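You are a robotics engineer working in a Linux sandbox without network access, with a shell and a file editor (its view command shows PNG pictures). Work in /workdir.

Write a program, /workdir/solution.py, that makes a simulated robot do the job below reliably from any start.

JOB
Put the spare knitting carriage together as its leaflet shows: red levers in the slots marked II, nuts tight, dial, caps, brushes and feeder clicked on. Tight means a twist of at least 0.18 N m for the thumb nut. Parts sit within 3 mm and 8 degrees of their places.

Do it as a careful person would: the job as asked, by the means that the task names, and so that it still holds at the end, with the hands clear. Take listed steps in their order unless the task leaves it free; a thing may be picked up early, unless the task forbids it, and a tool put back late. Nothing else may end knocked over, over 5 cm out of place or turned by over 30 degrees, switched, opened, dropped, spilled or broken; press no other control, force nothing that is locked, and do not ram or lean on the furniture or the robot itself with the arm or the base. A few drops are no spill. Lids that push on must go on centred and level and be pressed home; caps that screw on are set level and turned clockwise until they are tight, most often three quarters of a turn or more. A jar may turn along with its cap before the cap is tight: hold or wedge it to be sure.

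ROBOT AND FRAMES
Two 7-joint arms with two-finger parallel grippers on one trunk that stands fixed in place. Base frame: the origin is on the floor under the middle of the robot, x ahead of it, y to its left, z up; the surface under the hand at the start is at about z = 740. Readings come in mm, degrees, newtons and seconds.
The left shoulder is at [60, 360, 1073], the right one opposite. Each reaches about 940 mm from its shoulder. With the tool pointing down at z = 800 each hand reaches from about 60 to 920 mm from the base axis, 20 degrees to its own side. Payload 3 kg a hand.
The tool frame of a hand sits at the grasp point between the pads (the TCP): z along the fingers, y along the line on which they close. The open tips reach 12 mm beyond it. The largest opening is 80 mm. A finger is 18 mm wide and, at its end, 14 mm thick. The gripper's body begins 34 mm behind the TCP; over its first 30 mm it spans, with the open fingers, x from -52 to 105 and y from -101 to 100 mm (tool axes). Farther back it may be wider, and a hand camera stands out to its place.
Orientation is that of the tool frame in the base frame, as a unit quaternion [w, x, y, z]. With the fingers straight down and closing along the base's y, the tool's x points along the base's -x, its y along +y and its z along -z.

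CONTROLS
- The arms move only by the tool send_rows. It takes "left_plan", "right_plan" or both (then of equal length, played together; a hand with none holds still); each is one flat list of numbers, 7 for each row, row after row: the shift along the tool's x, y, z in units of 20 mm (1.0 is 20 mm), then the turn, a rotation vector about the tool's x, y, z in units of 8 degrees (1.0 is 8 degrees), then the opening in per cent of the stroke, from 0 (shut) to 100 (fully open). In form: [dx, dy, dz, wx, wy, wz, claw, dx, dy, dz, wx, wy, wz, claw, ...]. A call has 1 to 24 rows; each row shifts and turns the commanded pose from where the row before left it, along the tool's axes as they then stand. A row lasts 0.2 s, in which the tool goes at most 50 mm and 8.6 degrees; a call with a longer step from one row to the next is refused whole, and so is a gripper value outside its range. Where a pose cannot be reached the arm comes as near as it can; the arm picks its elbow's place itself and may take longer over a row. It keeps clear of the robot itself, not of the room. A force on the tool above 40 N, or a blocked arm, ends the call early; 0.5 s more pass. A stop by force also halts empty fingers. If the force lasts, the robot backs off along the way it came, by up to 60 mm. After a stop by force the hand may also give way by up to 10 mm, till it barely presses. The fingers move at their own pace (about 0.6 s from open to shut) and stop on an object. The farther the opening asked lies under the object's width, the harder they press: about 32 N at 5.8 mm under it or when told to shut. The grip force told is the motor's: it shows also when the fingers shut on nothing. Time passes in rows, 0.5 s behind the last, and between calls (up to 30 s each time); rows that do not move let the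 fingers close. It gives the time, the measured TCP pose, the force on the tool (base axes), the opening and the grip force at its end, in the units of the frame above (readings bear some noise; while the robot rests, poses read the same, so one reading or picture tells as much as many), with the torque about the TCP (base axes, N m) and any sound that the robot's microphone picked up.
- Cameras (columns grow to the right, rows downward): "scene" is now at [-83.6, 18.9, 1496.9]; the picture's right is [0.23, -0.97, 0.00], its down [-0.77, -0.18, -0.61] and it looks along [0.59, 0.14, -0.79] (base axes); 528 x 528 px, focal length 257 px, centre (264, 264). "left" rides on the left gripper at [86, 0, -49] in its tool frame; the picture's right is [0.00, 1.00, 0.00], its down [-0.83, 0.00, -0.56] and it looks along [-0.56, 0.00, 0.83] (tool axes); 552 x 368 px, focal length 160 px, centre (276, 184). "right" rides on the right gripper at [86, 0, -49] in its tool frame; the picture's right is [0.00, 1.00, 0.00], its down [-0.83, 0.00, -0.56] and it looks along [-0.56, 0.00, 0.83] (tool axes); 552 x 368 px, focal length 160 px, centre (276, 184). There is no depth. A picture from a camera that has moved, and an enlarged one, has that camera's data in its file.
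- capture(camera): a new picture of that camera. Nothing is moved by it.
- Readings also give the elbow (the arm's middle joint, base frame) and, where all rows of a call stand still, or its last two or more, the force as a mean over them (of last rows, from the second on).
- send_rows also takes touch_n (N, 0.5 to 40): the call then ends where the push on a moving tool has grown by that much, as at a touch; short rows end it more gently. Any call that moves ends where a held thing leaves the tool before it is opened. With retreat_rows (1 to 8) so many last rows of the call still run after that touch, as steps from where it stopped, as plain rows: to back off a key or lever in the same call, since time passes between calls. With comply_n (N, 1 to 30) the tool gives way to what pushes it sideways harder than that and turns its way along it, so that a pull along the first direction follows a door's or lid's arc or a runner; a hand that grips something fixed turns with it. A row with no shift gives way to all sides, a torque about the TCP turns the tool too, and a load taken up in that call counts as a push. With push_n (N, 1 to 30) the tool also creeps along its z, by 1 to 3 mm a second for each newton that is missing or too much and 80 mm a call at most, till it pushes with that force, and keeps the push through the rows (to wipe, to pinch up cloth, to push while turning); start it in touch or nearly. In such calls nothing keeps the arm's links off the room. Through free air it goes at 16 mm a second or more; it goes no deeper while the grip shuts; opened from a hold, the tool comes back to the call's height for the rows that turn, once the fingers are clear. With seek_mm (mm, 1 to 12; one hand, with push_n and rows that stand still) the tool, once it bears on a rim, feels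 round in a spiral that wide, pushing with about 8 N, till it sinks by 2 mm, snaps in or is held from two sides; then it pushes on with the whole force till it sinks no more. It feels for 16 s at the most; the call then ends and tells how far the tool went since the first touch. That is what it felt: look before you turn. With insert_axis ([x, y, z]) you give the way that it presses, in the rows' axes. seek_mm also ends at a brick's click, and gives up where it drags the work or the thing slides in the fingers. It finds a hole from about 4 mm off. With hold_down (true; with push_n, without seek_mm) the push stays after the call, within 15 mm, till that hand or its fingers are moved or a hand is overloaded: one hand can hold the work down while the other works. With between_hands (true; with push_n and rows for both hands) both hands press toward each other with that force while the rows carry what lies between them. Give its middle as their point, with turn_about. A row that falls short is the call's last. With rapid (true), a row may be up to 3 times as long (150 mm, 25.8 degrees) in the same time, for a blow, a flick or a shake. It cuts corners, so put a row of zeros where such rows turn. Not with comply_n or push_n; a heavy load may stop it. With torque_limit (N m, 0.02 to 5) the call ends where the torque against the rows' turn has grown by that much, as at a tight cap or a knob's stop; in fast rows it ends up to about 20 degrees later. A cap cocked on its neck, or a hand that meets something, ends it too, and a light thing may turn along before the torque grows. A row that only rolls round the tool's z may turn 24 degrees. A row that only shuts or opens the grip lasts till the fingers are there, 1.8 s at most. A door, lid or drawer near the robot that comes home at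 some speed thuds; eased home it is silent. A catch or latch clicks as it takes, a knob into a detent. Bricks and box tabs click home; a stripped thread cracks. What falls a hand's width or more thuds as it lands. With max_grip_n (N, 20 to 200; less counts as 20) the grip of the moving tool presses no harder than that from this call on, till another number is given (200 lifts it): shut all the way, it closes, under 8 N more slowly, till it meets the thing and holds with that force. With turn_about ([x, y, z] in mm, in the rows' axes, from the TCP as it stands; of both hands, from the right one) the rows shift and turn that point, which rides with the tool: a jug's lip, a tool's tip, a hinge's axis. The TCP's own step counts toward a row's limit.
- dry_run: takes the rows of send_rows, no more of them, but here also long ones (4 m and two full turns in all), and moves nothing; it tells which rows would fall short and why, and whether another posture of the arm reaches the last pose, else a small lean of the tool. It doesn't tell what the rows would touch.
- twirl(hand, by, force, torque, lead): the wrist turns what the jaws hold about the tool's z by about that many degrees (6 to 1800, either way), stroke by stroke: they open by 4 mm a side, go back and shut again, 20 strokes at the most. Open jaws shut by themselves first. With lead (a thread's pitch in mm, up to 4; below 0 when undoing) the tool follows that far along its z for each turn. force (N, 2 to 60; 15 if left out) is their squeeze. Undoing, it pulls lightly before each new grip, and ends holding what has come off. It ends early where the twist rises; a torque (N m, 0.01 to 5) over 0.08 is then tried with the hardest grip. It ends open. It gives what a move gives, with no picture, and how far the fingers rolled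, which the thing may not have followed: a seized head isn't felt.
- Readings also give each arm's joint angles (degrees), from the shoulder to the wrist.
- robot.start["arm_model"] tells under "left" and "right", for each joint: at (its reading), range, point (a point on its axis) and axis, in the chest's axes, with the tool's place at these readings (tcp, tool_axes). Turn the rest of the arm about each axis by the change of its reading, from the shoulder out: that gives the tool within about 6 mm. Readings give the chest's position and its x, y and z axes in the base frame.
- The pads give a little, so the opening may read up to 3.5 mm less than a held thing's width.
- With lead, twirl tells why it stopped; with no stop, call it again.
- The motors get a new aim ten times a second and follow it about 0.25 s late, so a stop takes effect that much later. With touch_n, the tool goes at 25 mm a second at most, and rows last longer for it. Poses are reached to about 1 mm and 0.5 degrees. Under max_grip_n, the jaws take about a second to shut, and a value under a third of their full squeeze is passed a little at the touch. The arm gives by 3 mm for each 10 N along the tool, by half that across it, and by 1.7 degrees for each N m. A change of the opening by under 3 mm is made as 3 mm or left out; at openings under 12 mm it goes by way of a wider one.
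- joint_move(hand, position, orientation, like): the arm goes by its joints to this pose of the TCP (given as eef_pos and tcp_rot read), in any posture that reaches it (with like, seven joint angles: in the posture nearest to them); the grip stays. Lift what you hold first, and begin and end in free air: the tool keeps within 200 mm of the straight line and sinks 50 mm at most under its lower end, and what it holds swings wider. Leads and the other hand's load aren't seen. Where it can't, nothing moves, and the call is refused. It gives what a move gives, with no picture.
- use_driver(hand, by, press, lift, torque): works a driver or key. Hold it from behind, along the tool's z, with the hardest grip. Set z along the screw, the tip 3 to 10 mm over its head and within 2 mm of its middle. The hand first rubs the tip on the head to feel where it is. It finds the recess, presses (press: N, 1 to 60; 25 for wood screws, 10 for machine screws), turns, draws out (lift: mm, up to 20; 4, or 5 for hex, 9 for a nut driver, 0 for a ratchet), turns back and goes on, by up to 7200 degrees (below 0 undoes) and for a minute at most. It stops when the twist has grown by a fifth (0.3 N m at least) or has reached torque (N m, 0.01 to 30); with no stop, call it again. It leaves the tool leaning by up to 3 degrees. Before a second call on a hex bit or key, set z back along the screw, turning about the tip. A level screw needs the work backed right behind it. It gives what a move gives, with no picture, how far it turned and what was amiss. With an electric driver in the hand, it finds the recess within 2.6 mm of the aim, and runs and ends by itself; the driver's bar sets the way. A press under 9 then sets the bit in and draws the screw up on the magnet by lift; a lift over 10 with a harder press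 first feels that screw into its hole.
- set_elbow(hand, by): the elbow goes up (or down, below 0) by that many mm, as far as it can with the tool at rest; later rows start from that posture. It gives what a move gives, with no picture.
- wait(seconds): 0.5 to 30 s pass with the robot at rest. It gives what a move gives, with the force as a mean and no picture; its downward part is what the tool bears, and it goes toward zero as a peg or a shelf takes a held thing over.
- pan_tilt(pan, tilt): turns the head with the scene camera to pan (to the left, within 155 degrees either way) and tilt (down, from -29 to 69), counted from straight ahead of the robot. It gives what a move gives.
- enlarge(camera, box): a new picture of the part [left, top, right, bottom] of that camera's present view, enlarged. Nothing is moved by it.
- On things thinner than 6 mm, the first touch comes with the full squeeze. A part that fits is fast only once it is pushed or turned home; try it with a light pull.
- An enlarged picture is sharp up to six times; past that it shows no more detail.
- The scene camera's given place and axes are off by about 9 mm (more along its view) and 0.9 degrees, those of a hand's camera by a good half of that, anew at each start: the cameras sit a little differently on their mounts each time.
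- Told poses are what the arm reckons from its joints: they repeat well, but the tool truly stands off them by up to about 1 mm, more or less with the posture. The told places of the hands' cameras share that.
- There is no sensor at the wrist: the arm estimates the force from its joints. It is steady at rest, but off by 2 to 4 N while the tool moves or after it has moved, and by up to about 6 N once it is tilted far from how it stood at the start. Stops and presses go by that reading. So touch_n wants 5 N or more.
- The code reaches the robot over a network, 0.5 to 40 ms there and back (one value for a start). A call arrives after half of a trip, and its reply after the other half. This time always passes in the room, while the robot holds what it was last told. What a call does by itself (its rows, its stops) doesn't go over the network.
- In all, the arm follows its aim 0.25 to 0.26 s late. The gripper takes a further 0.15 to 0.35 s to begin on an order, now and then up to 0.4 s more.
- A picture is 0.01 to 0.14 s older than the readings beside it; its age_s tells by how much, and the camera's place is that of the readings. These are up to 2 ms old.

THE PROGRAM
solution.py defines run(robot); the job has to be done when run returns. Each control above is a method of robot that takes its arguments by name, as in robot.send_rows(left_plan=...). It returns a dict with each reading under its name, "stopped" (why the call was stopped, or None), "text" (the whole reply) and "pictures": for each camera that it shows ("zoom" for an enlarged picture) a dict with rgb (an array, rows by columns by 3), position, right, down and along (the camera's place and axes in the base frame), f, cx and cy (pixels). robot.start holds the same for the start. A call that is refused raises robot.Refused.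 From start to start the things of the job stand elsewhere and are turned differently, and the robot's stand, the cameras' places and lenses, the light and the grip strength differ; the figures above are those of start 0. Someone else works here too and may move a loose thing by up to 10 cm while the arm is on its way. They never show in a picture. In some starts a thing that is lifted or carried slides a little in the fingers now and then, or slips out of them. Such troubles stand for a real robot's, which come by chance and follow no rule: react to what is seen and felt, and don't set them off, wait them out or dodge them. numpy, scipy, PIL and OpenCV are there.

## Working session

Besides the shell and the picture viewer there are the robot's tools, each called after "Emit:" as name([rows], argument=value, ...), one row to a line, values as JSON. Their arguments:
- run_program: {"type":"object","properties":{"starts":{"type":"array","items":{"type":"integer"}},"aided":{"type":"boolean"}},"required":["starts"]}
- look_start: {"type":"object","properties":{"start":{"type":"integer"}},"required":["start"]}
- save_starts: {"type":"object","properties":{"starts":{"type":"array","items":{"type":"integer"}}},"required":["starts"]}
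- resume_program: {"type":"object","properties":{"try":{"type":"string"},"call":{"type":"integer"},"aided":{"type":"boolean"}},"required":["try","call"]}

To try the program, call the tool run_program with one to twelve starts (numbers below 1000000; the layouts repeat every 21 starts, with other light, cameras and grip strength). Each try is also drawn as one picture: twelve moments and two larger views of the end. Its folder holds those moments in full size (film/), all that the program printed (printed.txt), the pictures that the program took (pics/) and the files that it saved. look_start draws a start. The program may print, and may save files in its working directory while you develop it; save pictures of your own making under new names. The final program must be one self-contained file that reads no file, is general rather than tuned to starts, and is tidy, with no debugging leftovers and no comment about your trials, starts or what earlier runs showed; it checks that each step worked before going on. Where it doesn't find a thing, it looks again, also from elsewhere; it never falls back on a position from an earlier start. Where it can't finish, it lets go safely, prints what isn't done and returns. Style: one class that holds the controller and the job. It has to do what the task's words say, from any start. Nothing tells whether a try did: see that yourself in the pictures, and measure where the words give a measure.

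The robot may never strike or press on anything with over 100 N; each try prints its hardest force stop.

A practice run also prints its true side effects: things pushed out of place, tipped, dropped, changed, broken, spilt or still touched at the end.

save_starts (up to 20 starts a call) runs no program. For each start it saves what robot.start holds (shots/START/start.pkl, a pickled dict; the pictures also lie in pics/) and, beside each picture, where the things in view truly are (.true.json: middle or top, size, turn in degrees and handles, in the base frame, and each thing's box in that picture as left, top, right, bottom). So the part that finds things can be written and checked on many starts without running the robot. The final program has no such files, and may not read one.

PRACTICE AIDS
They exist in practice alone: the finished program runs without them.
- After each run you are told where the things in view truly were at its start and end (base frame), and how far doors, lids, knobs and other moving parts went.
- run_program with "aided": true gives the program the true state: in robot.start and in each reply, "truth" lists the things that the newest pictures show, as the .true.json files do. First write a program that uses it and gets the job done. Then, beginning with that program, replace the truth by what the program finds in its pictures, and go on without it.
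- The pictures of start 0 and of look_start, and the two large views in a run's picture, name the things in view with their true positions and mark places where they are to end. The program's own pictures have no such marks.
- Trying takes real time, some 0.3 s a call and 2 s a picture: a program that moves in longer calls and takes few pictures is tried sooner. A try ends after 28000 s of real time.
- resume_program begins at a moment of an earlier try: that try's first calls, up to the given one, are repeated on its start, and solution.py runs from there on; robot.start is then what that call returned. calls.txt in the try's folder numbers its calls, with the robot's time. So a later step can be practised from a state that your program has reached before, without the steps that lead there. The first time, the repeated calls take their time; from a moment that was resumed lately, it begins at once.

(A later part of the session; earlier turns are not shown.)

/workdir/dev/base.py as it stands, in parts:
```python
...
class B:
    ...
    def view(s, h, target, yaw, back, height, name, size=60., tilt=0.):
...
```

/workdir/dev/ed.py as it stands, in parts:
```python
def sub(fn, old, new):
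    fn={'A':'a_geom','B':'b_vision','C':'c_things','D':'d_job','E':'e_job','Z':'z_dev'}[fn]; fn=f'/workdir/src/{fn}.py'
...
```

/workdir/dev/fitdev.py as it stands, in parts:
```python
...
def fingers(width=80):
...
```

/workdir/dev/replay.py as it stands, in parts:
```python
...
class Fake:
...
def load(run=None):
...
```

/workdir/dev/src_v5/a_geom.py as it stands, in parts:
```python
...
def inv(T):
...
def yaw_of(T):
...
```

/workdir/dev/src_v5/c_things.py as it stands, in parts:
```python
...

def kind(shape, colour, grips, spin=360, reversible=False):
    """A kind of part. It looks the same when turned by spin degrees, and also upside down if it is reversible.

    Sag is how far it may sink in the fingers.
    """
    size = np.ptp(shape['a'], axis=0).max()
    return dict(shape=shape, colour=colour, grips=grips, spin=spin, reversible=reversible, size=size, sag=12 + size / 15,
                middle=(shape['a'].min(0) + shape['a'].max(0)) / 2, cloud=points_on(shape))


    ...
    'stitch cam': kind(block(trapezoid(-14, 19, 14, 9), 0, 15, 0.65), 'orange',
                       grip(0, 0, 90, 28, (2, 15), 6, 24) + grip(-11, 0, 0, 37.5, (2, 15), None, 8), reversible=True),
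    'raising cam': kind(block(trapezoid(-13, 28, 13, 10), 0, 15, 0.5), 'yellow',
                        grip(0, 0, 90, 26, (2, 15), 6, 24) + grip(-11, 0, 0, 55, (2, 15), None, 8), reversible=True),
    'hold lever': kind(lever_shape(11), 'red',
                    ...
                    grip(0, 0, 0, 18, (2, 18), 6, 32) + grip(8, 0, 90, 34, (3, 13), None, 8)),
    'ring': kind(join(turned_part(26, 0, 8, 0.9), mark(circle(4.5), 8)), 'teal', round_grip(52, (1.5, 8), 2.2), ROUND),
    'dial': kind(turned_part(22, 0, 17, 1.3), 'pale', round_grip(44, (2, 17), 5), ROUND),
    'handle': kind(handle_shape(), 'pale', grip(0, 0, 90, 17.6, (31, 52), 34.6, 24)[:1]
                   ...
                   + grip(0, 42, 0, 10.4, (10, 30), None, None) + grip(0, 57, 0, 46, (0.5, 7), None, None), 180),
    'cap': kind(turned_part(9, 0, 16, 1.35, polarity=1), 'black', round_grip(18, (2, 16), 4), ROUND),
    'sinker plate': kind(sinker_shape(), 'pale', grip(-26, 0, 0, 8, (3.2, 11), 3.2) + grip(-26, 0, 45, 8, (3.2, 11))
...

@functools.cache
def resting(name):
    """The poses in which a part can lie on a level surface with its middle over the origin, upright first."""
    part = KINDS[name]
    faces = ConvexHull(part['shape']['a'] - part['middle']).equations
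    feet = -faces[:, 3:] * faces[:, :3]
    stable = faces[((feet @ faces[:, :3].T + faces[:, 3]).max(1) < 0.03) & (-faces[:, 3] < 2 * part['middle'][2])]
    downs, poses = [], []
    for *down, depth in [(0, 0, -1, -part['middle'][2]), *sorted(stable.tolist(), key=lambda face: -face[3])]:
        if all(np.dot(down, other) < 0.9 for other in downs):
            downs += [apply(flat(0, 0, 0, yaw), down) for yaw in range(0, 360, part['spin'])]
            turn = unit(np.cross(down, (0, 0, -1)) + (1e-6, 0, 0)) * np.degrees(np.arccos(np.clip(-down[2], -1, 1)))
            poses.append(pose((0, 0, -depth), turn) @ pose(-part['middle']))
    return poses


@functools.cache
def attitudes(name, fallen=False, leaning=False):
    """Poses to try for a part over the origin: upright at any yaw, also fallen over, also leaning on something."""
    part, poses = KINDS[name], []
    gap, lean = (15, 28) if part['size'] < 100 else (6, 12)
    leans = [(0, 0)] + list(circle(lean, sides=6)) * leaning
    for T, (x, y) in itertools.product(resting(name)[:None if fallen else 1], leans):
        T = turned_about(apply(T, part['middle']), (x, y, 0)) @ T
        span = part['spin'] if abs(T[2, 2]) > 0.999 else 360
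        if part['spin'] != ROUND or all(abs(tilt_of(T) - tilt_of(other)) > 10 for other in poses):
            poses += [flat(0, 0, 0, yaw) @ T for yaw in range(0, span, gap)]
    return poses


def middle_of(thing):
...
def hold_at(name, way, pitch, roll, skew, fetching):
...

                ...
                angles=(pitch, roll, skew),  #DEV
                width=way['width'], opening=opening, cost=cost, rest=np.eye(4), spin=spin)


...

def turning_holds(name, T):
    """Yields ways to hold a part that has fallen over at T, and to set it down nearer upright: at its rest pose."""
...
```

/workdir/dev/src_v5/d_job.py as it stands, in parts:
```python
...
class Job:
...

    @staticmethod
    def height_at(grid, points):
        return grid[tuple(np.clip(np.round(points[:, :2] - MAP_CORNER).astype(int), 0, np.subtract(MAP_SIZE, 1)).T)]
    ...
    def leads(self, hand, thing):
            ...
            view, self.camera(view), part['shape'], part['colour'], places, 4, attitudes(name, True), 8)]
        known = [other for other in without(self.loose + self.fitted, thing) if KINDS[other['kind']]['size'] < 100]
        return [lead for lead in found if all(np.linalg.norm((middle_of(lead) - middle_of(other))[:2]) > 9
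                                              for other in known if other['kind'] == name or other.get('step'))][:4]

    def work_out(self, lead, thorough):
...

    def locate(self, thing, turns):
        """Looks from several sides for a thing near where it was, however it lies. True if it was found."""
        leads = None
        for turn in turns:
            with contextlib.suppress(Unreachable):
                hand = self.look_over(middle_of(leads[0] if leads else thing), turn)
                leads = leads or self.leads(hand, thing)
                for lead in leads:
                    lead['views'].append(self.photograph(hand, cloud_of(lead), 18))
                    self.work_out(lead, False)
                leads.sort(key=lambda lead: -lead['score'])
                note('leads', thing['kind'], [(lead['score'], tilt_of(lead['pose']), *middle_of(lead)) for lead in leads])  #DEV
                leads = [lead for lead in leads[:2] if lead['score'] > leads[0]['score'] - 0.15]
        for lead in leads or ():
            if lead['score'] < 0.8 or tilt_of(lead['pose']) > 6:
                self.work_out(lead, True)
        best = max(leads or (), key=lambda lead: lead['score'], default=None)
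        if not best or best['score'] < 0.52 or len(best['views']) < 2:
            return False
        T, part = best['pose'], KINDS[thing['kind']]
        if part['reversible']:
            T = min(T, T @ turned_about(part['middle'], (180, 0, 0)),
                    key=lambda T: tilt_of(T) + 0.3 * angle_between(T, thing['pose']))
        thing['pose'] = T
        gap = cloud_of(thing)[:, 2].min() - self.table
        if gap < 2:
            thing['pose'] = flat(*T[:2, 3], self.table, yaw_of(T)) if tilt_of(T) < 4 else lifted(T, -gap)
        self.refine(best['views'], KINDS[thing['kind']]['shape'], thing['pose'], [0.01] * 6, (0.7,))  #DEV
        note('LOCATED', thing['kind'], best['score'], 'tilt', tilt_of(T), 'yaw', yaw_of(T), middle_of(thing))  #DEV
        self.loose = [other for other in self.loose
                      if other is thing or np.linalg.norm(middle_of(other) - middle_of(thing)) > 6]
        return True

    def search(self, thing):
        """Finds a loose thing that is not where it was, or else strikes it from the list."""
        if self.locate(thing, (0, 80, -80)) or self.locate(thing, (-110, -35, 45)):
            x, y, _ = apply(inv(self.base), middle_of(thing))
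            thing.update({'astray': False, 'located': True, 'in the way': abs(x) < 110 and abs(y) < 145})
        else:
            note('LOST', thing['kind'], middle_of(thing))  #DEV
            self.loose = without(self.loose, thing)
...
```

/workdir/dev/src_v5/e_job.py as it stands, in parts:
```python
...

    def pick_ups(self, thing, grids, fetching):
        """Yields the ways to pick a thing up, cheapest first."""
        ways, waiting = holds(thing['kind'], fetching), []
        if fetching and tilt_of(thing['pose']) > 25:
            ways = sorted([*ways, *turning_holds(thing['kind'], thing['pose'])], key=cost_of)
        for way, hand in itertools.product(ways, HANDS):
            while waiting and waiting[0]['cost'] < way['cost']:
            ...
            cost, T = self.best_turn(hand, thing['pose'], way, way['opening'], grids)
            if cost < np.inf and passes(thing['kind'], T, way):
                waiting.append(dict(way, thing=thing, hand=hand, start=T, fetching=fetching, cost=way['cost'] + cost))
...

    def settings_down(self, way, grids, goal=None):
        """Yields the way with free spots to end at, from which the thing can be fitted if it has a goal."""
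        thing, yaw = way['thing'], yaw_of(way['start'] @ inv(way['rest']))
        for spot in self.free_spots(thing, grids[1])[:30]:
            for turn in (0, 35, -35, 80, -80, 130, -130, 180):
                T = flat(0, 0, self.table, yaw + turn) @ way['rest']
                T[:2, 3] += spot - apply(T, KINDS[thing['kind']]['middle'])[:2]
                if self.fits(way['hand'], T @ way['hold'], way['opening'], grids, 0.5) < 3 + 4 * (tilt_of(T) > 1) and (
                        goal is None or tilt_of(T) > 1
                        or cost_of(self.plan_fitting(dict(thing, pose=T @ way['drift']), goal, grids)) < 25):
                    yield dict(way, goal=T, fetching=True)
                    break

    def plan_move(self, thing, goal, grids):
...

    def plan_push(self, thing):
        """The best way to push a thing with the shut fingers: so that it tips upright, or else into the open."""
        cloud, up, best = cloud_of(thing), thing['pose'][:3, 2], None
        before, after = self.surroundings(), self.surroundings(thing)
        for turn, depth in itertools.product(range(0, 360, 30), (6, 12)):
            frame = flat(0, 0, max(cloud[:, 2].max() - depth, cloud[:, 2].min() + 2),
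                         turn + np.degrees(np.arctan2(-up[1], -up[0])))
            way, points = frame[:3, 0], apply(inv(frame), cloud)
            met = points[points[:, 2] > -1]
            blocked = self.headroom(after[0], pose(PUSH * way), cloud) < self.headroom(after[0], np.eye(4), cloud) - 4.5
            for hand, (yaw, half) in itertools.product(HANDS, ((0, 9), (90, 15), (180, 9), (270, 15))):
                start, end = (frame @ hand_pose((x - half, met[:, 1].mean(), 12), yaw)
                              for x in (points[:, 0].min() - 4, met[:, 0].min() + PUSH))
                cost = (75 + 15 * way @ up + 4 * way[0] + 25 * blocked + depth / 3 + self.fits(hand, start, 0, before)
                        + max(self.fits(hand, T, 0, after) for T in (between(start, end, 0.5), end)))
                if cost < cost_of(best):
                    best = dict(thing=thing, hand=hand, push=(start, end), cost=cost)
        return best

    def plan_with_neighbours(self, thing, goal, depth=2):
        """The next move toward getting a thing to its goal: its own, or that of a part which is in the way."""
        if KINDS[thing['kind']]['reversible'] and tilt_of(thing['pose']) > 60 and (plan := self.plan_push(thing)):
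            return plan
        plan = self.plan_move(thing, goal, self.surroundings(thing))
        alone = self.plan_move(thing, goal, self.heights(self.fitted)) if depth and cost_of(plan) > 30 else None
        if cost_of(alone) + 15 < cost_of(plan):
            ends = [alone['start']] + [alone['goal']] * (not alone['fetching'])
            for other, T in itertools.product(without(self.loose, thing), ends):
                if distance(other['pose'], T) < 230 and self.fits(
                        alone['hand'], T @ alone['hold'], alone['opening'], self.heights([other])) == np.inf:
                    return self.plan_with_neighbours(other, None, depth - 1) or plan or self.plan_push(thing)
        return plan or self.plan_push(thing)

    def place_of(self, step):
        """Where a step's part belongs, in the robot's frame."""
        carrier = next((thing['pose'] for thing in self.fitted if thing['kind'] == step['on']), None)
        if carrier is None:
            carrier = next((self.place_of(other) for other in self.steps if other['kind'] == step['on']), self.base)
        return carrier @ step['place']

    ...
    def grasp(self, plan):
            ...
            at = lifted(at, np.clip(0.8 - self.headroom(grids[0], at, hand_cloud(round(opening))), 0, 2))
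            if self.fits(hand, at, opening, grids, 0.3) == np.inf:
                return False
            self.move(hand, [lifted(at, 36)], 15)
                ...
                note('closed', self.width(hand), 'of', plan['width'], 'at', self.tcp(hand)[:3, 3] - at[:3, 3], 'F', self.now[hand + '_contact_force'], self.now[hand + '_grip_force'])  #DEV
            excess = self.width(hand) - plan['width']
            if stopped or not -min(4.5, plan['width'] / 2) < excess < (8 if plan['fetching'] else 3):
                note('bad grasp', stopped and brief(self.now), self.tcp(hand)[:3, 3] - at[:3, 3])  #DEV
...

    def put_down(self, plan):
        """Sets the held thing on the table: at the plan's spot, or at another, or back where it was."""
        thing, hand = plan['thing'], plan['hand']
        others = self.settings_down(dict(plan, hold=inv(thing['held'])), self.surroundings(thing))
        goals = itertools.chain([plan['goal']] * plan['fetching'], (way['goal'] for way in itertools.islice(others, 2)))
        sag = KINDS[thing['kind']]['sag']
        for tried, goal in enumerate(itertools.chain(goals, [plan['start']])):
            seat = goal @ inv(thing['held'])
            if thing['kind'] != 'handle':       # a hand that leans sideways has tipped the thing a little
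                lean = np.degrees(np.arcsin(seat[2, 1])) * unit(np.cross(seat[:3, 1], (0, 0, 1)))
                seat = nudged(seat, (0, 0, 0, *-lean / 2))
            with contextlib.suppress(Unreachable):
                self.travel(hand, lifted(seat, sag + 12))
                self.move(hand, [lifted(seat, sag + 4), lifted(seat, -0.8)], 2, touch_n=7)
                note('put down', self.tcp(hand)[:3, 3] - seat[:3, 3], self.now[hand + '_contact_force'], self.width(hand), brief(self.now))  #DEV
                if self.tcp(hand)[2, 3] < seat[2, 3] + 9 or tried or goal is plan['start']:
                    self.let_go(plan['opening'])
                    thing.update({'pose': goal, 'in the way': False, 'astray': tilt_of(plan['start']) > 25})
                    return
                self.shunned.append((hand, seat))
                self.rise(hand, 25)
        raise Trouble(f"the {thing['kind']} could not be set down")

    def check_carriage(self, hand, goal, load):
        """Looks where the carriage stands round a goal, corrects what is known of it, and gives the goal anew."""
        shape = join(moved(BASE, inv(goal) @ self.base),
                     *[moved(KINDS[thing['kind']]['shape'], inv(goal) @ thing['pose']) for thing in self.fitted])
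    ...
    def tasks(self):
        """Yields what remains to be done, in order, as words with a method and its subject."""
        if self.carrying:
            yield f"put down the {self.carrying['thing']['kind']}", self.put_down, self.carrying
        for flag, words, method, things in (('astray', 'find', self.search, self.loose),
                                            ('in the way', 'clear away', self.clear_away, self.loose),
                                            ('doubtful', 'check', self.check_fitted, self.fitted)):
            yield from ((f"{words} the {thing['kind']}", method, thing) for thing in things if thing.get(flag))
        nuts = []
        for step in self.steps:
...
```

```bash
cd /workdir/dev; python3 - <<'E'
from ed import sub
sub('C', '''def kind(shape, colour, grips, spin=360, reversible=False):
    """A kind of part. It looks the same when turned by spin degrees, and also upside down if it is reversible.

    Sag is how far it may sink in the fingers.
    """
    size = np.ptp(shape['a'], axis=0).max()
    return dict(shape=shape, colour=colour, grips=grips, spin=spin, reversible=reversible, size=size, sag=12 + size / 15,
                middle=(shape['a'].min(0) + shape['a'].max(0)) / 2, cloud=points_on(shape))
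''', '''def kind(shape, colour, grips, spin=360, ends='unlike'):
    """A kind of part, which looks the same when turned by spin degrees.

    Its upper and lower ends are 'unlike', 'alike', or alike but that the lower one is 'bored'. Centre is its centre
    of mass, and sag is how far it may sink in the fingers.
    """
    size, hulls = np.ptp(shape['a'], axis=0).max(), [ConvexHull(solid['corners']) for solid in shape['solids']]
    return dict(shape=shape, colour=colour, grips=grips, spin=spin, ends=ends, size=size, sag=12 + size / 15,
                middle=(shape['a'].min(0) + shape['a'].max(0)) / 2, cloud=points_on(shape),
                centre=np.average([hull.points.mean(0) for hull in hulls], 0, [hull.volume for hull in hulls]))
''')
sub('C', '''grip(-11, 0, 0, 37.5, (2, 15), None, 8), reversible=True),''', '''grip(-11, 0, 0, 37.5, (2, 15), None, 8), ends='alike'),''')
sub('C', '''grip(-11, 0, 0, 55, (2, 15), None, 8), reversible=True),''', '''grip(-11, 0, 0, 55, (2, 15), None, 8), ends='alike'),''')
sub('C', '''    'ring': kind(join(turned_part(26, 0, 8, 0.9), mark(circle(4.5), 8)), 'teal', round_grip(52, (1.5, 8), 2.2), ROUND),
    'dial': kind(turned_part(22, 0, 17, 1.3), 'pale', round_grip(44, (2, 17), 5), ROUND),''',
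'''    'ring': kind(join(turned_part(26, 0, 8, 0.9), mark(circle(4.5), 8)), 'teal', round_grip(52, (1.5, 8), 2.2), ROUND,
                 'alike'),
    'dial': kind(turned_part(22, 0, 17, 1.3), 'pale', round_grip(44, (2, 17), 5), ROUND, 'bored'),''')
sub('C', '''round_grip(18, (2, 16), 4), ROUND),''', '''round_grip(18, (2, 16), 4), ROUND, 'bored'),''')
sub('C', '''@functools.cache
def resting(name):
    """The poses in which a part can lie on a level surface with its middle over the origin, upright first."""
    part = KINDS[name]
    faces = ConvexHull(part['shape']['a'] - part['middle']).equations
    feet = -faces[:, 3:] * faces[:, :3]
    stable = faces[((feet @ faces[:, :3].T + faces[:, 3]).max(1) < 0.03) & (-faces[:, 3] < 2 * part['middle'][2])]
    downs, poses = [], []
    for *down, depth in [(0, 0, -1, -part['middle'][2]), *sorted(stable.tolist(), key=lambda face: -face[3])]:
        if all(np.dot(down, other) < 0.9 for other in downs):
            downs += [apply(flat(0, 0, 0, yaw), down) for yaw in range(0, 360, part['spin'])]
            turn = unit(np.cross(down, (0, 0, -1)) + (1e-6, 0, 0)) * np.degrees(np.arccos(np.clip(-down[2], -1, 1)))
            poses.append(pose((0, 0, -depth), turn) @ pose(-part['middle']))
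    return poses
''', '''def grounded(name, T):
    """A part's pose, shifted so that it stands on the ground with its middle over the origin."""
    lowest = min(apply(T, KINDS[name]['shape']['a'])[:, 2].min(), T[2, 3])
    return pose(-np.append(apply(T, KINDS[name]['middle'])[:2], lowest)) @ T


def lying(name, up):
    """The pose of a part on the ground with this direction of its own pointing up."""
    axis = unit(np.cross(up, (0, 0, 1)) + (1e-6, 0, 0))
    return grounded(name, pose(turn=axis * np.degrees(np.arccos(np.clip(unit(up)[2], -1, 1)))))


def settled(name, T):
    """Where a part that is let go at T comes to rest, if it only tips about the y axis."""
    x, _, z = T[:3, :3] @ (KINDS[name]['shape']['a'] - KINDS[name]['centre']).T

    def height(angle):
        return (x * np.sin(np.radians(angle)) - z * np.cos(np.radians(angle))).max()

    angle, step = 0, min((1, -1), key=height)
    while height(angle + step) < height(angle) - 0.02:
        angle += step
    return grounded(name, pose(turn=(0, angle, 0)) @ T)


def turnings_due(name, T):
    """About how often a part at T has to be turned before it is upright."""
    tilt = min(tilt_of(T), 180 - tilt_of(T)) if KINDS[name]['ends'] == 'alike' else tilt_of(T)
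    return int(tilt > 25) + int(tilt > 130)


@functools.cache
def resting(name):
    """The poses in which a part can lie on the ground, upright first."""
    part = KINDS[name]
    faces = ConvexHull(part['shape']['a'] - part['centre']).equations
    feet = -faces[:, 3:] * faces[:, :3]
    stable = faces[((feet @ faces[:, :3].T + faces[:, 3]).max(1) < 0.03) & (-faces[:, 3] < 2 * part['middle'][2])]
    ups, poses = [], []
    for up in [(0, 0, 1), *-stable[np.argsort(-stable[:, 3]), :3]]:
        if all(np.dot(up, other) < 0.9 for other in ups):
            ups += [apply(flat(0, 0, 0, yaw), up) for yaw in range(0, 360, part['spin'])]
            poses.append(lying(name, up))
    return poses
''')
sub('C', '''                width=way['width'], opening=opening, cost=cost, rest=np.eye(4), spin=spin)''',
 '''                width=way['width'], opening=opening, cost=cost, spin=spin, release=np.eye(4), rest=np.eye(4))''')
s=open('/workdir/src/c_things.py').read()
k=s.index('def turning_holds')
s=s[:k]+'''@functools.cache
def turning_holds(name, up):
    """Ways to hold a part that has fallen over, and to set it down nearer upright or else just as it lies.

    Up is the direction of its own that points up. Release is its pose as it is let go, and rest what it falls to.
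    """
    part, T, out = KINDS[name], lying(name, up), []
    grips, most_roll, spins, free_spin = part['grips'], 0.42, range(0, 360, part['spin']), 360
    if part['spin'] == ROUND:
        grips, most_roll, spins = grips[:1], 0.1, np.degrees(np.arctan2(up[1], up[0])) + np.array([0, 180])
        free_spin = ROUND if up[2] < -0.98 else 360
    for way, spin, (take, put) in itertools.product(grips, spins, TURNINGS):
        frame = flat(0, 0, 0, spin) @ flat(*way['at'], 0, way['yaw'])
        x, roll, z = (T @ frame)[2, :3]
        lean = np.degrees(np.arctan2(-x, z))
        left = 0 if 0 <= lean / (take - put or 1e-9) <= 1 else wrap(lean + put - take)
        release = grounded(name, pose(turn=(0, left, 0)) @ inv(frame))
        rest = settled(name, pose(turn=(0, 6 * np.sign(take - put), 0)) @ release)
        if abs(roll) > most_roll or take != put and turnings_due(name, rest) >= turnings_due(name, T):
            continue
        hand = hand_pose((0, 0, 0), 0, take - lean)
        place, bite = deepest_bite(way, hand, (T @ frame, release @ frame), way['width'] + 14)
        for gap in (14, 8, 26) if bite > 8 else ():
            cost = (18 + 30 * turnings_due(name, rest) + 0.4 * angle_between(release, rest) + 30 * abs(roll)
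                    + 60 / bite + 50 / way['width'] + 0.5 * abs(gap - 14))
            out.append(dict(hold=frame @ pose(place) @ hand, drift=np.eye(4), width=way['width'], cost=cost,
                            angles=(take, put, left, tilt_of(rest), bite, gap),  #DEV
                            opening=min(way['width'] + gap, 80), spin=free_spin, release=release, rest=rest))
    return out
'''
open('/workdir/src/c_things.py','w').write(s)

sub('E', '''        ways, waiting = holds(thing['kind'], fetching), []
        if fetching and tilt_of(thing['pose']) > 25:
            ways = sorted([*ways, *turning_holds(thing['kind'], thing['pose'])], key=cost_of)
''', '''        ways, waiting = holds(thing['kind'], fetching) * (tilt_of(thing['pose']) < 70), []
        if fetching and tilt_of(thing['pose']) > 25:
            ways = sorted(ways + turning_holds(thing['kind'], tuple(thing['pose'][2, :3].round(2))), key=cost_of)
''')
sub('E', '''            if cost < np.inf and passes(thing['kind'], T, way):''',
 '''            if cost < np.inf and passes(thing['kind'], T, way) and self.closes_freely(T @ way['hold'], way, grids):''')
sub('E', '''    def pick_ups(self''', '''    def closes_freely(self, T, way, grids):
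        """Whether the fingers of a hand at T have nothing between them but the part that they are to hold."""
        return all(self.headroom(grids[0], T, hand_cloud(opening)) > -1
                   for opening in range(round(way['width']) + 3, round(way['opening']), 14))

    def pick_ups(self''')
sub('E', '''    def settings_down(self, way, grids, goal=None):
        """Yields the way with free spots to end at, from which the thing can be fitted if it has a goal."""
        thing, yaw = way['thing'], yaw_of(way['start'] @ inv(way['rest']))
        for spot in self.free_spots(thing, grids[1])[:30]:
            for turn in (0, 35, -35, 80, -80, 130, -130, 180):
                T = flat(0, 0, self.table, yaw + turn) @ way['rest']
                T[:2, 3] += spot - apply(T, KINDS[thing['kind']]['middle'])[:2]
                if self.fits(way['hand'], T @ way['hold'], way['opening'], grids, 0.5) < 3 + 4 * (tilt_of(T) > 1) and (
                        goal is None or tilt_of(T) > 1
                        or cost_of(self.plan_fitting(dict(thing, pose=T @ way['drift']), goal, grids)) < 25):
                    yield dict(way, goal=T, fetching=True)
                    break
''', '''    def lies_handy(self, thing, goal, grids):
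        """Whether a thing can be fitted with ease or, if it has fallen over, be turned nearer upright."""
        due = turnings_due(thing['kind'], thing['pose'])
        if not due:
            return cost_of(self.plan_fitting(thing, goal, grids)) < 25
        way = next(self.pick_ups(thing, grids, True), None)
        return bool(way) and turnings_due(thing['kind'], way['rest']) < due

    def settings_down(self, way, grids, goal=None):
        """Yields the way with free spots to end at; if the thing has a goal, only those where it lies handy."""
        thing, yaw = way['thing'], yaw_of(way['start'] @ inv(way['release']))
        release, rest = (grounded(thing['kind'], way[key]) for key in ('release', 'rest'))
        righted = tilt_of(way['start']) > 25 > tilt_of(rest)
        for spot in self.free_spots(thing, grids[1])[:30]:
            for turn in (0, 35, -35, 80, -80, 130, -130, 180):
                ground = flat(*spot, self.table, yaw + turn)
                cost = self.fits(way['hand'], ground @ release @ way['hold'], way['opening'], grids, 0.5)
                if cost < 3 + 4 * (tilt_of(way['start']) > 25) and (goal is None or righted or self.lies_handy(
                        dict(thing, pose=ground @ rest @ way['drift']), goal, grids)):
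                    yield dict(way, goal=ground @ release, fetching=True)
                    break
''')
s=open('/workdir/src/e_job.py').read()
a,b=s.index('    def plan_push'), s.index('    def place_of')
s=s[:a]+'''    def plan_push(self, thing):
        """The best way to push a thing with the shut fingers: so that it tips nearer upright, or into the open."""
        name, cloud, up, best = thing['kind'], cloud_of(thing), thing['pose'][:3, 2], None
        before, after = self.surroundings(), self.surroundings(thing)
        for turn, depth in itertools.product(range(0, 360, 15), (6, 12)):
            height = max(np.ptp(cloud[:, 2]) - depth, 2)
            frame = flat(0, 0, cloud[:, 2].min() + height, turn + np.degrees(np.arctan2(-up[1], -up[0])))
            way, points, T = frame[:3, 0], apply(inv(frame), cloud), inv(frame) @ thing['pose']
            met, centre = points[points[:, 2] > -1], apply(T, KINDS[name]['centre'])
            stance = points[points[:, 2] < 2 - height, 0].max() - centre[0]
            if stance < 0.45 * height:
                T = settled(name, pose(turn=(0, 8 + np.degrees(np.arctan2(stance, centre[2] + height)), 0)) @ T)
            blocked = self.headroom(after[0], np.eye(4), cloud) - self.headroom(after[0], pose(PUSH * way), cloud) > 4.5
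            worth = 50 + 30 * max(turnings_due(name, T), not turnings_due(name, thing['pose'])) + 25 * blocked
            for hand, (yaw, half) in itertools.product(HANDS, ((0, 9), (90, 15), (180, 9), (270, 15))):
                start, end = (frame @ hand_pose((x - half, met[:, 1].mean(), 12), yaw)
                              for x in (points[:, 0].min() - 4, met[:, 0].min() + PUSH))
                cost = (worth + 30 * self.over_base(thing) + 4 * way @ (up + (1, 0, 0)) + depth / 3
                        + self.fits(hand, start, 0, before)
                        + max(self.fits(hand, at, 0, after) for at in (between(start, end, 0.5), end)))
                if cost < cost_of(best):
                    best = dict(thing=thing, hand=hand, push=(start, end), cost=cost)
        return best

    def plan_with_neighbours(self, thing, goal, depth=2):
        """The next move toward getting a thing to its goal: its own, or that of a part which is in the way."""
        plan = self.plan_move(thing, goal, self.surroundings(thing))
        alone = self.plan_move(thing, goal, self.heights(self.fitted)) if depth and cost_of(plan) > 30 else None
        if tilt_of(thing['pose']) > 60:
            plan = min(plan, self.plan_push(thing), key=cost_of)
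        if cost_of(alone) + 15 < cost_of(plan):
            ends = [alone['start']] + [alone['goal']] * (not alone['fetching'])
            for other, T in itertools.product(without(self.loose, thing), ends):
                if distance(other['pose'], T) < 230 and self.fits(
                        alone['hand'], T @ alone['hold'], alone['opening'], self.heights([other])) == np.inf:
                    return self.plan_with_neighbours(other, None, depth - 1) or plan or self.plan_push(thing)
        return plan or self.plan_push(thing)

'''+s[b:]
open('/workdir/src/e_job.py','w').write(s)
sub('D', '''    @staticmethod
    def height_at(''', '''    def over_base(self, thing):
        x, y, _ = apply(inv(self.base), middle_of(thing))
        return bool(abs(x) < 110 and abs(y) < 145)

    @staticmethod
    def height_at(''')
sub('D', '''            x, y, _ = apply(inv(self.base), middle_of(thing))
            thing.update({'astray': False, 'located': True, 'in the way': abs(x) < 110 and abs(y) < 145})''',
'''            thing.update({'astray': False, 'located': True, 'in the way': self.over_base(thing)})''')
E
cat > /tmp/t.py <<'E'
import sys; sys.path.insert(0,'/workdir/dev')
from lib import *
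for name in KINDS:
    for T in resting(name)[1:]:
        t0=time.time(); hs=sorted([h for h in turning_holds(name,tuple(T[2,:3].round(2))) if passes(name,T,h) and h['angles'][-1]==14],key=cost_of)
        seen=[]
        for h in hs:
            a=(round(h['cost']),h['width'],tuple(round(float(a)) for a in h['angles'][:-1]))
            if not any(abs(a[2][0]-a[2][1])==abs(b[2][0]-b[2][1]) for b in seen): seen.append(a)
        print(name, round(tilt_of(T)), 'up', T[2,:3], len(hs), round(time.time()-t0,1), seen[:5])
E
python3 /tmp/t.py
```

```text
stitch cam 180 up [ 0.  0. -1.] 4 0.2 [(21, 37.5, (0, 0, -180, 180, 38))]
stitch cam 90 up [-0.34  0.94  0.  ] 0 0.1 []
stitch cam 90 up [-0.34 -0.94  0.  ] 0 0.1 []
stitch cam 90 up [-1.  0.  0.] 22 0.3 [(26, 37.5, (48, -28, 14, 0, 52)), (30, 37.5, (44, -22, -156, 180, 52)), (32, 37.5, (48, -12, 30, 0, 52)), (33, 37.5, (30, -28, -148, 180, 52)), (37, 37.5, (0, 48, -42, 0, 50))]
stitch cam 90 up [1. 0. 0.] 4 0.1 [(41, 37.5, (0, 48, -42, 0, 13)), (54, 37.5, (0, 0, -90, 90, 13))]
raising cam 180 up [ 0.  0. -1.] 4 0.2 [(20, 55, (0, 0, -180, 180, 38))]
raising cam 90 up [1. 0. 0.] 0 0.1 []
raising cam 90 up [-1.  0.  0.] 22 0.3 [(26, 55, (48, -28, 14, 0, 52)), (30, 55, (44, -22, -156, 180, 52)), (32, 55, (48, -12, -150, 180, 52)), (33, 55, (30, -28, 32, 0, 52)), (37, 55, (0, 48, -42, 0, 50))]
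hold lever 90 up [-1.  0.  0.] 4 0.1 [(29, 12, (-28, 48, -14, 20, 13)), (53, 12, (0, 0, -90, 90, 56))]
hold lever 90 up [1. 0. 0.] 4 0.1 [(29, 12, (-28, 48, -14, 20, 13)), (53, 12, (0, 0, -90, 90, 56))]
hold lever 92 up [ 0.   -1.   -0.04] 10 0.2 [(32, 11, (-28, 48, -16, 0, 21)), (36, 11, (-22, 44, -26, 0, 23)), (37, 11, (-12, 48, -32, 0, 43)), (39, 11, (-28, 30, -34, 0, 21)), (54, 11, (0, 0, 92, 92, 56))]
hold lever 140 up [ 0.    0.64 -0.77] 4 0.1 [(56, 11, (48, -28, 64, 70, 56)), (83, 11, (0, 0, -140, 140, 66))]
slip lever 90 up [1. 0. 0.] 4 0.1 [(31, 12, (-28, 48, -14, 0, 21)), (53, 12, (0, 0, -90, 90, 56))]
slip lever 90 up [-1.  0.  0.] 4 0.1 [(31, 12, (-28, 48, -14, 0, 21)), (53, 12, (0, 0, -90, 90, 56))]
slip lever 92 up [ 0.   -1.   -0.04] 10 0.3 [(31, 14, (-28, 48, -16, 0, 21)), (35, 14, (-22, 44, -26, 0, 23)), (36, 14, (-12, 48, -32, 0, 43)), (38, 14, (-28, 30, -34, 0, 21)), (53, 14, (0, 0, 92, 92, 56))]
slip lever 140 up [ 0.    0.64 -0.77] 4 0.1 [(55, 14, (48, -28, 64, 70, 56)), (82, 14, (0, 0, -140, 140, 66))]
cover 168 up [ 0.21  0.   -0.98] 0 0.0 []
tripper 180 up [ 0.  0. -1.] 28 0.5 [(53, 34, (30, -28, 122, 128, 38)), (55, 18, (-12, 48, -120, 126, 45)), (57, 34, (48, -28, 104, 90, 35)), (61, 34, (44, -22, 114, 90, 38)), (81, 34, (0, 0, -180, 180, 40))]
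tripper 90 up [ 0. -1.  0.] 8 0.1 [(28, 34, (-28, 48, -14, 0, 23)), (31, 34, (-22, 44, -24, 0, 36)), (33, 34, (-12, 48, -30, 0, 40)), (51, 34, (0, 0, 90, 90, 40))]
tripper 90 up [0. 1. 0.] 8 0.2 [(28, 34, (-28, 48, -14, 0, 23)), (31, 34, (-22, 44, -24, 0, 36)), (33, 34, (-12, 48, -30, 0, 40)), (51, 34, (0, 0, -90, 90, 40))]
tripper 90 up [1. 0. 0.] 10 0.2 [(28, 18, (-28, 48, -14, 0, 39)), (32, 18, (-22, 44, -24, 0, 52)), (34, 18, (-12, 48, -30, 0, 56)), (35, 18, (-28, 30, -32, 0, 40)), (52, 18, (0, 0, -90, 90, 55))]
tripper 129 up [ 0.78  0.   -0.62] 2 0.1 [(52, 18, (0, 0, -128, 128, 62))]
tripper 52 up [-0.56 -0.55  0.62] 0 0.0 []
tripper 52 up [-0.56  0.55  0.62] 0 0.0 []
ring 180 up [ 0.  0. -1.] 2 0.1 [(23, 52, (0, 0, -180, 180, 14))]
dial 180 up [ 0.  0. -1.] 2 0.1 [(80, 44, (0, 0, -180, 180, 46))]
handle 95 up [ 1.    0.   -0.09] 16 0.9 [(29, 46, (-28, 48, -19, 0, 21)), (51, 46, (0, 0, -95, 95, 28))]
cap 180 up [ 0.  0. -1.] 10 0.4 [(55, 18, (44, -22, 114, 120, 38)), (58, 18, (48, -28, 104, 90, 32)), (82, 18, (0, 0, -180, 180, 42))]
cap 90 up [-0.57  0.82  0.  ] 8 0.3 [(28, 18, (-28, 48, -14, 0, 35)), (32, 18, (-22, 44, -24, 0, 49)), (34, 18, (-12, 48, -30, 0, 53)), (52, 18, (0, 0, 90, 90, 52))]
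sinker plate 176 up [ 0.07  0.   -1.  ] 0 0.6 []
nut 180 up [ 0.  0. -1.] 6 0.2 [(54, 26, (48, -28, 104, 110, 44)), (81, 26, (0, 0, -180, 180, 50))]
nut 90 up [0.42 0.91 0.  ] 4 0.1 [(27, 26, (-28, 48, -14, 0, 59)), (51, 26, (0, 0, 90, 90, 55))]
nut 54 up [-0.47  0.66  0.58] 12 0.4 [(21, 26, (-22, 44, 0, 0, 57)), (21, 26, (-12, 48, 0, 0, 57)), (21, 26, (30, -28, 0, 0, 56)), (21, 26, (48, -28, 0, 0, 55)), (23, 26, (0, 48, -6, 0, 60))]
feeder 90 up [-0.26 -0.97 -0.  ] 6 0.3 [(27, 20, (-28, 48, -14, 0, 48)), (31, 20, (-22, 44, -24, 0, 57)), (52, 20, (0, 0, -90, 90, 55))]
feeder 180 up [ 0.  0. -1.] 22 0.8 [(57, 20, (48, -28, 104, 90, 59)), (61, 20, (44, -22, 114, 90, 63)), (63, 20, (48, -12, 120, 90, 63)), (64, 20, (30, -28, 122, 90, 60)), (68, 20, (0, 48, -132, 90, 55))]
brush 180 up [ 0.  0. -1.] 0 0.0 []
brush 123 up [ 0.76 -0.36 -0.54] 2 0.2 [(54, 16, (0, 0, -123, 123, 19))]
```

```bash
cd /workdir/dev; python3 - <<'E'
from ed import sub
sub('C', "    while height(angle + step) < height(angle) - 0.02:", "    while height(angle + step) < height(angle):")
sub('C', "pose(turn=(0, 6 * np.sign(take - put), 0)) @ release", "pose(turn=(0, 5 * np.sign(take - put), 0)) @ release")
sub('D', '''        known = [other for other in without(self.loose + self.fitted, thing) if KINDS[other['kind']]['size'] < 100]
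        return [lead for lead in found if all(np.linalg.norm((middle_of(lead) - middle_of(other))[:2]) > 9
                                              for other in known if other['kind'] == name or other.get('step'))][:4]
''', '''        return [lead for lead in found if not self.accounted_for(lead, thing)][:4]

    def accounted_for(self, lead, thing):
        """Whether a lead in the search for a thing only shows another part, whose place is known."""
        return any(np.linalg.norm((middle_of(lead) - middle_of(other)) * (1, 1, 0.8)) < 9
                   for other in without(self.loose + self.fitted, thing) if KINDS[other['kind']]['size'] < 100
                   and not other.get('astray') and (other['kind'] == thing['kind'] or 'step' in other))

    def shows_bore(self, views, T):
        """Above zero if the pictures show a bore in the underside of a part at T, below zero if they show none."""
        def brightness(view, radius):
            points = apply(inv(self.camera(view)) @ T, ring(circle(radius), 0))
            return np.median(np.log(pixels_at(view['rgb'], project(view, points[None])).mean(2) + 8))

        return sum(max(0, unit(T[:3, 3] - self.camera(view)[:3, 3]) @ T[:3, 2])
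                   * (brightness(view, 6.2) - brightness(view, 2) - 0.2) for view in views)
''')
s=open('/workdir/src/d_job.py').read()
a,b=s.index('    def locate'), s.index('    def search')
s=s[:a]+'''    def locate(self, thing, turns):
        """Looks from several sides for a thing near where it was, however it lies. True if it was found."""
        def merit(lead):
            return lead['score'] + 0.2 * (lead['score'] > 0.8 and distance(lead['pose'], thing['pose']) < 4)

        leads = []
        for turn in turns:
            with contextlib.suppress(Unreachable):
                hand = self.look_over(middle_of(leads[0] if leads else thing), turn)
                leads = leads or self.leads(hand, thing)
                for lead in leads:
                    lead['views'].append(self.photograph(hand, cloud_of(lead), 18))
                    self.work_out(lead, False)
                leads = sorted((lead for lead in leads if not self.accounted_for(lead, thing)), key=merit, reverse=True)
                note('leads', thing['kind'], [(lead['score'], tilt_of(lead['pose']), *middle_of(lead)) for lead in leads])  #DEV
                leads = [lead for lead in leads[:2] if lead['score'] > max(leads[0]['score'] - 0.15, 0.45)]
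        for lead in leads:
            if lead['score'] < 0.8 or tilt_of(lead['pose']) > 6:
                self.work_out(lead, True)
        best = max((lead for lead in leads if not self.accounted_for(lead, thing)), key=merit, default=None)
        if not best or best['score'] < 0.66 or len(best['views']) < 2:
            return False
        T, part = best['pose'], KINDS[thing['kind']]
        either_way = T, T @ turned_about(part['middle'], (180, 0, 0))
        if part['ends'] == 'alike':
            T = min(either_way, key=lambda T: tilt_of(T) + 0.3 * angle_between(T, thing['pose']))
        elif part['ends'] == 'bored':
            note('bore', [(tilt_of(T), self.shows_bore(best['views'], T)) for T in either_way])  #DEV
            T = max(either_way, key=lambda T: self.shows_bore(best['views'], T))
        thing['pose'] = T
        gap = cloud_of(thing)[:, 2].min() - self.table
        if gap < 2:
            thing['pose'] = flat(*T[:2, 3], self.table, yaw_of(T)) if tilt_of(T) < 4 else lifted(T, -gap)
        self.refine(best['views'], KINDS[thing['kind']]['shape'], thing['pose'], [0.01] * 6, (0.7,))  #DEV
        note('LOCATED', thing['kind'], best['score'], 'tilt', tilt_of(T), 'yaw', yaw_of(T), middle_of(thing))  #DEV
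        self.loose = [other for other in self.loose
                      if other is thing or np.linalg.norm(middle_of(other) - middle_of(thing)) > 6]
        return True

'''+s[b:]
open('/workdir/src/d_job.py','w').write(s)
E
python3 /tmp/t.py | cut -c1-220; cat replay.py
```

```text
stitch cam 180 up [ 0.  0. -1.] 4 0.2 [(21, 37.5, (0, 0, -180, 180, 38))]
stitch cam 90 up [-0.34  0.94  0.  ] 0 0.1 []
stitch cam 90 up [-0.34 -0.94  0.  ] 0 0.1 []
stitch cam 90 up [-1.  0.  0.] 22 0.3 [(26, 37.5, (48, -28, 14, 0, 52)), (30, 37.5, (44, -22, -156, 180, 52)), (32, 37.5, (48, -12, -150, 180, 52)), (33, 37.5, (30, -28, -148, 180, 52)), (37, 37.5, (0, 48, -42, 0, 50))]
stitch cam 90 up [1. 0. 0.] 4 0.1 [(41, 37.5, (0, 48, -42, 0, 13)), (54, 37.5, (0, 0, -90, 90, 13))]
raising cam 180 up [ 0.  0. -1.] 4 0.2 [(20, 55, (0, 0, -180, 180, 38))]
raising cam 90 up [1. 0. 0.] 0 0.1 []
raising cam 90 up [-1.  0.  0.] 22 0.3 [(26, 55, (48, -28, 14, 0, 52)), (30, 55, (44, -22, -156, 180, 52)), (32, 55, (48, -12, 30, 0, 52)), (33, 55, (30, -28, 32, 0, 52)), (37, 55, (0, 48, -42, 0, 50))]
hold lever 90 up [-1.  0.  0.] 4 0.1 [(32, 12, (-28, 48, -14, 0, 13)), (53, 12, (0, 0, -90, 90, 56))]
hold lever 90 up [1. 0. 0.] 4 0.1 [(32, 12, (-28, 48, -14, 0, 13)), (53, 12, (0, 0, -90, 90, 56))]
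hold lever 92 up [ 0.   -1.   -0.04] 10 0.2 [(32, 11, (-28, 48, -16, 0, 21)), (36, 11, (-22, 44, -26, 0, 23)), (37, 11, (-12, 48, -32, 0, 43)), (39, 11, (-28, 30, -34, 0, 21)), (54, 11, (0, 0, 92, 92, 56))]
hold lever 140 up [ 0.    0.64 -0.77] 4 0.1 [(49, 11, (48, -28, 64, 0, 56)), (83, 11, (0, 0, -140, 140, 66))]
slip lever 90 up [1. 0. 0.] 6 0.1 [(31, 12, (-28, 48, -14, 0, 21)), (34, 12, (-22, 44, -24, 0, 33)), (53, 12, (0, 0, -90, 90, 56))]
slip lever 90 up [-1.  0.  0.] 6 0.2 [(31, 12, (-28, 48, -14, 0, 21)), (34, 12, (-22, 44, -24, 0, 33)), (53, 12, (0, 0, -90, 90, 56))]
slip lever 92 up [ 0.   -1.   -0.04] 10 0.3 [(31, 14, (-28, 48, -16, 0, 21)), (35, 14, (-22, 44, -26, 0, 23)), (36, 14, (-12, 48, -32, 0, 43)), (38, 14, (-28, 30, -34, 0, 21)), (53, 14, (0, 0, 92, 92, 56))]
slip lever 140 up [ 0.    0.64 -0.77] 4 0.1 [(48, 14, (48, -28, 64, 0, 56)), (82, 14, (0, 0, -140, 140, 66))]
cover 168 up [ 0.21  0.   -0.98] 0 0.1 []
tripper 180 up [ 0.  0. -1.] 28 0.5 [(57, 34, (48, -28, 104, 90, 35)), (61, 34, (44, -22, 114, 90, 38)), (63, 34, (-12, 48, -120, 90, 39)), (64, 34, (30, -28, 122, 90, 38)), (81, 34, (0, 0, -180, 180, 40))]
tripper 90 up [ 0. -1.  0.] 10 0.2 [(28, 34, (-28, 48, -14, 0, 23)), (31, 34, (-22, 44, -24, 0, 36)), (33, 34, (-12, 48, -30, 0, 40)), (34, 34, (-28, 30, -32, 0, 33)), (51, 34, (0, 0, 90, 90, 40))]
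tripper 90 up [0. 1. 0.] 10 0.2 [(28, 34, (-28, 48, -14, 0, 23)), (31, 34, (-22, 44, -24, 0, 36)), (33, 34, (-12, 48, -30, 0, 40)), (34, 34, (-28, 30, -32, 0, 33)), (51, 34, (0, 0, -90, 90, 40))]
tripper 90 up [1. 0. 0.] 11 0.2 [(28, 18, (-28, 48, -14, 0, 39)), (32, 18, (-22, 44, -24, 0, 52)), (34, 18, (-12, 48, -30, 0, 56)), (35, 18, (-28, 30, -32, 0, 40)), (39, 18, (0, 48, -42, 0, 55))]
tripper 129 up [ 0.78  0.   -0.62] 2 0.0 [(52, 18, (0, 0, -128, 128, 62))]
tripper 52 up [-0.56 -0.55  0.62] 0 0.0 []
tripper 52 up [-0.56  0.55  0.62] 0 0.0 []
ring 180 up [ 0.  0. -1.] 2 0.1 [(23, 52, (0, 0, -180, 180, 14))]
dial 180 up [ 0.  0. -1.] 2 0.1 [(80, 44, (0, 0, -180, 180, 46))]
handle 95 up [ 1.    0.   -0.09] 16 0.8 [(29, 46, (-28, 48, -19, 0, 21)), (51, 46, (0, 0, -95, 95, 28))]
cap 180 up [ 0.  0. -1.] 6 0.2 [(58, 18, (48, -28, 104, 90, 32)), (82, 18, (0, 0, -180, 180, 42))]
cap 90 up [-0.57  0.82  0.  ] 10 0.4 [(28, 18, (-28, 48, -14, 0, 35)), (32, 18, (-22, 44, -24, 0, 49)), (34, 18, (-12, 48, -30, 0, 53)), (35, 18, (-28, 30, -32, 0, 39)), (52, 18, (0, 0, 90, 90, 52))]
sinker plate 176 up [ 0.07  0.   -1.  ] 0 0.5 []
nut 180 up [ 0.  0. -1.] 6 0.2 [(57, 26, (48, -28, 104, 90, 44)), (81, 26, (0, 0, -180, 180, 50))]
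nut 90 up [0.42 0.91 0.  ] 6 0.2 [(27, 26, (-28, 48, -14, 0, 59)), (31, 26, (44, -22, 24, 0, 59)), (51, 26, (0, 0, 90, 90, 55))]
nut 54 up [-0.47  0.66  0.58] 12 0.4 [(21, 26, (-22, 44, 0, 0, 57)), (21, 26, (-12, 48, 0, 0, 57)), (21, 26, (30, -28, 0, 0, 56)), (21, 26, (48, -28, 0, 0, 55)), (23, 26, (0, 48, -6, 0, 60))]
feeder 90 up [-0.26 -0.97 -0.  ] 8 0.3 [(27, 20, (-28, 48, -14, 0, 48)), (31, 20, (-22, 44, -24, 0, 57)), (34, 20, (-12, 48, -30, 0, 56)), (52, 20, (0, 0, -90, 90, 55))]
feeder 180 up [ 0.  0. -1.] 22 0.9 [(57, 20, (48, -28, 104, 90, 59)), (61, 20, (44, -22, 114, 90, 63)), (63, 20, (48, -12, 120, 90, 63)), (64, 20, (30, -28, 122, 90, 60)), (68, 20, (0, 48, -132, 90, 55))]
brush 180 up [ 0.  0. -1.] 0 0.0 []
brush 123 up [ 0.76 -0.36 -0.54] 2 0.2 [(54, 16, (0, 0, -123, 123, 19))]
"""python3 dev/replay.py RUN [own]: plays a run's recorded replies to the present sources (or the run's own solution)."""
import sys, pickle, glob, os, numpy as np, cv2
np.set_printoptions(precision=2, suppress=True, linewidth=170)
def records(run):
    out=[]
    with open(f'{run}/log.pkl','rb') as f:
        while True:
            try: out.append(pickle.load(f))
            except Exception: return out
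def full(reply):
    return dict(reply,pictures={c:dict(p,rgb=cv2.imdecode(p['rgb'],1)) for c,p in reply.get('pictures',{}).items()})
class Fake:
    class Refused(Exception): pass
    def __init__(s,run,upto=10**9): s.r=records(run)[:upto+1]; s.k=0; s.start=full(s.r[0][2])
    def __getattr__(s,name):
        def call(**a):
            s.k+=1
            if s.k>=len(s.r): raise SystemExit('end of record')
            n,_,rep=s.r[s.k]
            if n!=name: raise SystemExit(f'diverged at {s.k}: {name} vs recorded {n}')
            if isinstance(rep,str): raise s.Refused(rep)
            return full(rep)
        return call
def load(run=None):
    G={}
    if run: exec(compile(open(f'{run}/solution.py').read(),f'{run}/solution.py','exec'),G)
    else:
        src=''.join(open(f).read() for f in sorted(glob.glob('/workdir/src/[a-z]_*.py'))); open('/tmp/allz.py','w').write(src); exec(compile(src,'/tmp/allz.py','exec'),G)
    os.makedirs('/tmp/rp',exist_ok=True); G['_STATE'].update(save=False,dir='/tmp/rp'); return G
if __name__=='__main__':
    run=sys.argv[1]; G=load(run if 'own' in sys.argv else None); G['run'](Fake(run))
```

```bash
cd /workdir/dev; python3 - <<'E'
from ed import sub
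sub('C', "pose(turn=(0, 5 * np.sign(take - put), 0)) @ release", "pose(turn=(0, 3.5 * np.sign(take - put), 0)) @ release")
sub('E', '''            excess = self.width(hand) - plan['width']
            if stopped or not -min(4.5, plan['width'] / 2) < excess < (8 if plan['fetching'] else 3):''',
'''            excess, allowed = self.width(hand) - plan['width'], 8 if plan['fetching'] else 3
            if stopped or not -min(4.5, plan['width'] / 2) < excess < (2.5 if self.over_base(thing) else allowed):''')
sub('E', '''            if self.fits(hand, at, opening, grids, 0.3) == np.inf:
                return False''', '''            if self.fits(hand, at, opening, grids, 0.3) == np.inf or not self.closes_freely(at, plan, grids):
                return False''')
s=open('/workdir/src/e_job.py').read()
a,b=s.index('    def put_down'), s.index('    def check_carriage')
s=s[:a]+'''    def put_down(self, plan):
        """Sets the held thing down: at the plan's spot, or at another, or back where it was, or else where it is."""
        thing, hand = plan['thing'], plan['hand']
        others = self.settings_down(dict(plan, hold=inv(thing['held'])), self.surroundings(thing))
        goals = itertools.chain([plan['goal']] * plan['fetching'], (way['goal'] for way in itertools.islice(others, 2)))
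        sag = KINDS[thing['kind']]['sag']
        for tried, goal in enumerate(itertools.chain(goals, [plan['start']])):
            seat = goal @ inv(thing['held'])
            if thing['kind'] != 'handle':       # a hand that leans sideways has tipped the thing a little
                lean = np.degrees(np.arcsin(seat[2, 1])) * unit(np.cross(seat[:3, 1], (0, 0, 1)))
                seat = nudged(seat, (0, 0, 0, *-lean / 2))
            with contextlib.suppress(Trouble):
                self.travel(hand, lifted(seat, sag + 12))
                self.move(hand, [lifted(seat, sag + 4), lifted(seat, -0.8)], 2, touch_n=7)
                note('put down', self.tcp(hand)[:3, 3] - seat[:3, 3], self.now[hand + '_contact_force'], self.width(hand), brief(self.now))  #DEV
                if self.tcp(hand)[2, 3] < seat[2, 3] + (20 if tried else 9):
                    self.let_go(plan['opening'])
                    thing.update({'pose': goal, 'in the way': False, 'astray': tilt_of(plan['start']) > 25})
                    return
            self.shunned.append((hand, seat))
            self.rise(hand, 25)
        self.move(hand, [lifted(self.aim[hand], self.table + 12 - self.aim[hand][2, 3])], 4, touch_n=7)
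        self.let_go(plan['opening'])
        thing['astray'] = True

'''+s[b:]
open('/workdir/src/e_job.py','w').write(s)
sub('E', '''        if self.carrying:
            hand = self.carrying['hand']
            with contextlib.suppress(*failures):
                self.move(hand, [lifted(self.aim[hand], self.table + 12 - self.aim[hand][2, 3])], 4, touch_n=7)
            with contextlib.suppress(*failures):
                self.let_go(0)
''', '')
E
cat > /tmp/tb.py <<'E'
import sys, pickle, glob, re; sys.path.insert(0,'/workdir/dev')
from replay import *
G=load(); globals().update(G)
def again(run, n):
    j=Job.__new__(Job); vars(j).update(pickle.load(open(f'{run}/state{n:03d}.pkl','rb')))
    j.robot=Fake(run); j.robot.k=n; G['_STATE']['n']=n
    j.robot=Recorder(j.robot)
    words, method, subject = next(j.tasks())
    print(run, n, words)
    try: method(subject)
    except SystemExit as e: print(e)
for a in sys.argv[1:]:
    r,n=a.split(':'); again('/workdir/runs/'+r,int(n))
E
cd ..; ls runs/028_start27/state7[0-2]* runs/028_start28/state16[0-4]* runs/028_start26/state19*; grep -l "LOCATED cap\|LOCATED dial" runs/*/notes.txt
```

```text
runs/028_start26/state196.pkl
runs/028_start27/state710.pkl
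runs/028_start27/state724.pkl
runs/028_start28/state1613.pkl
runs/028_start28/state1628.pkl
runs/028_start28/state1643.pkl
runs/028_start23/notes.txt
runs/028_start27/notes.txt
runs/028_start28/notes.txt
```

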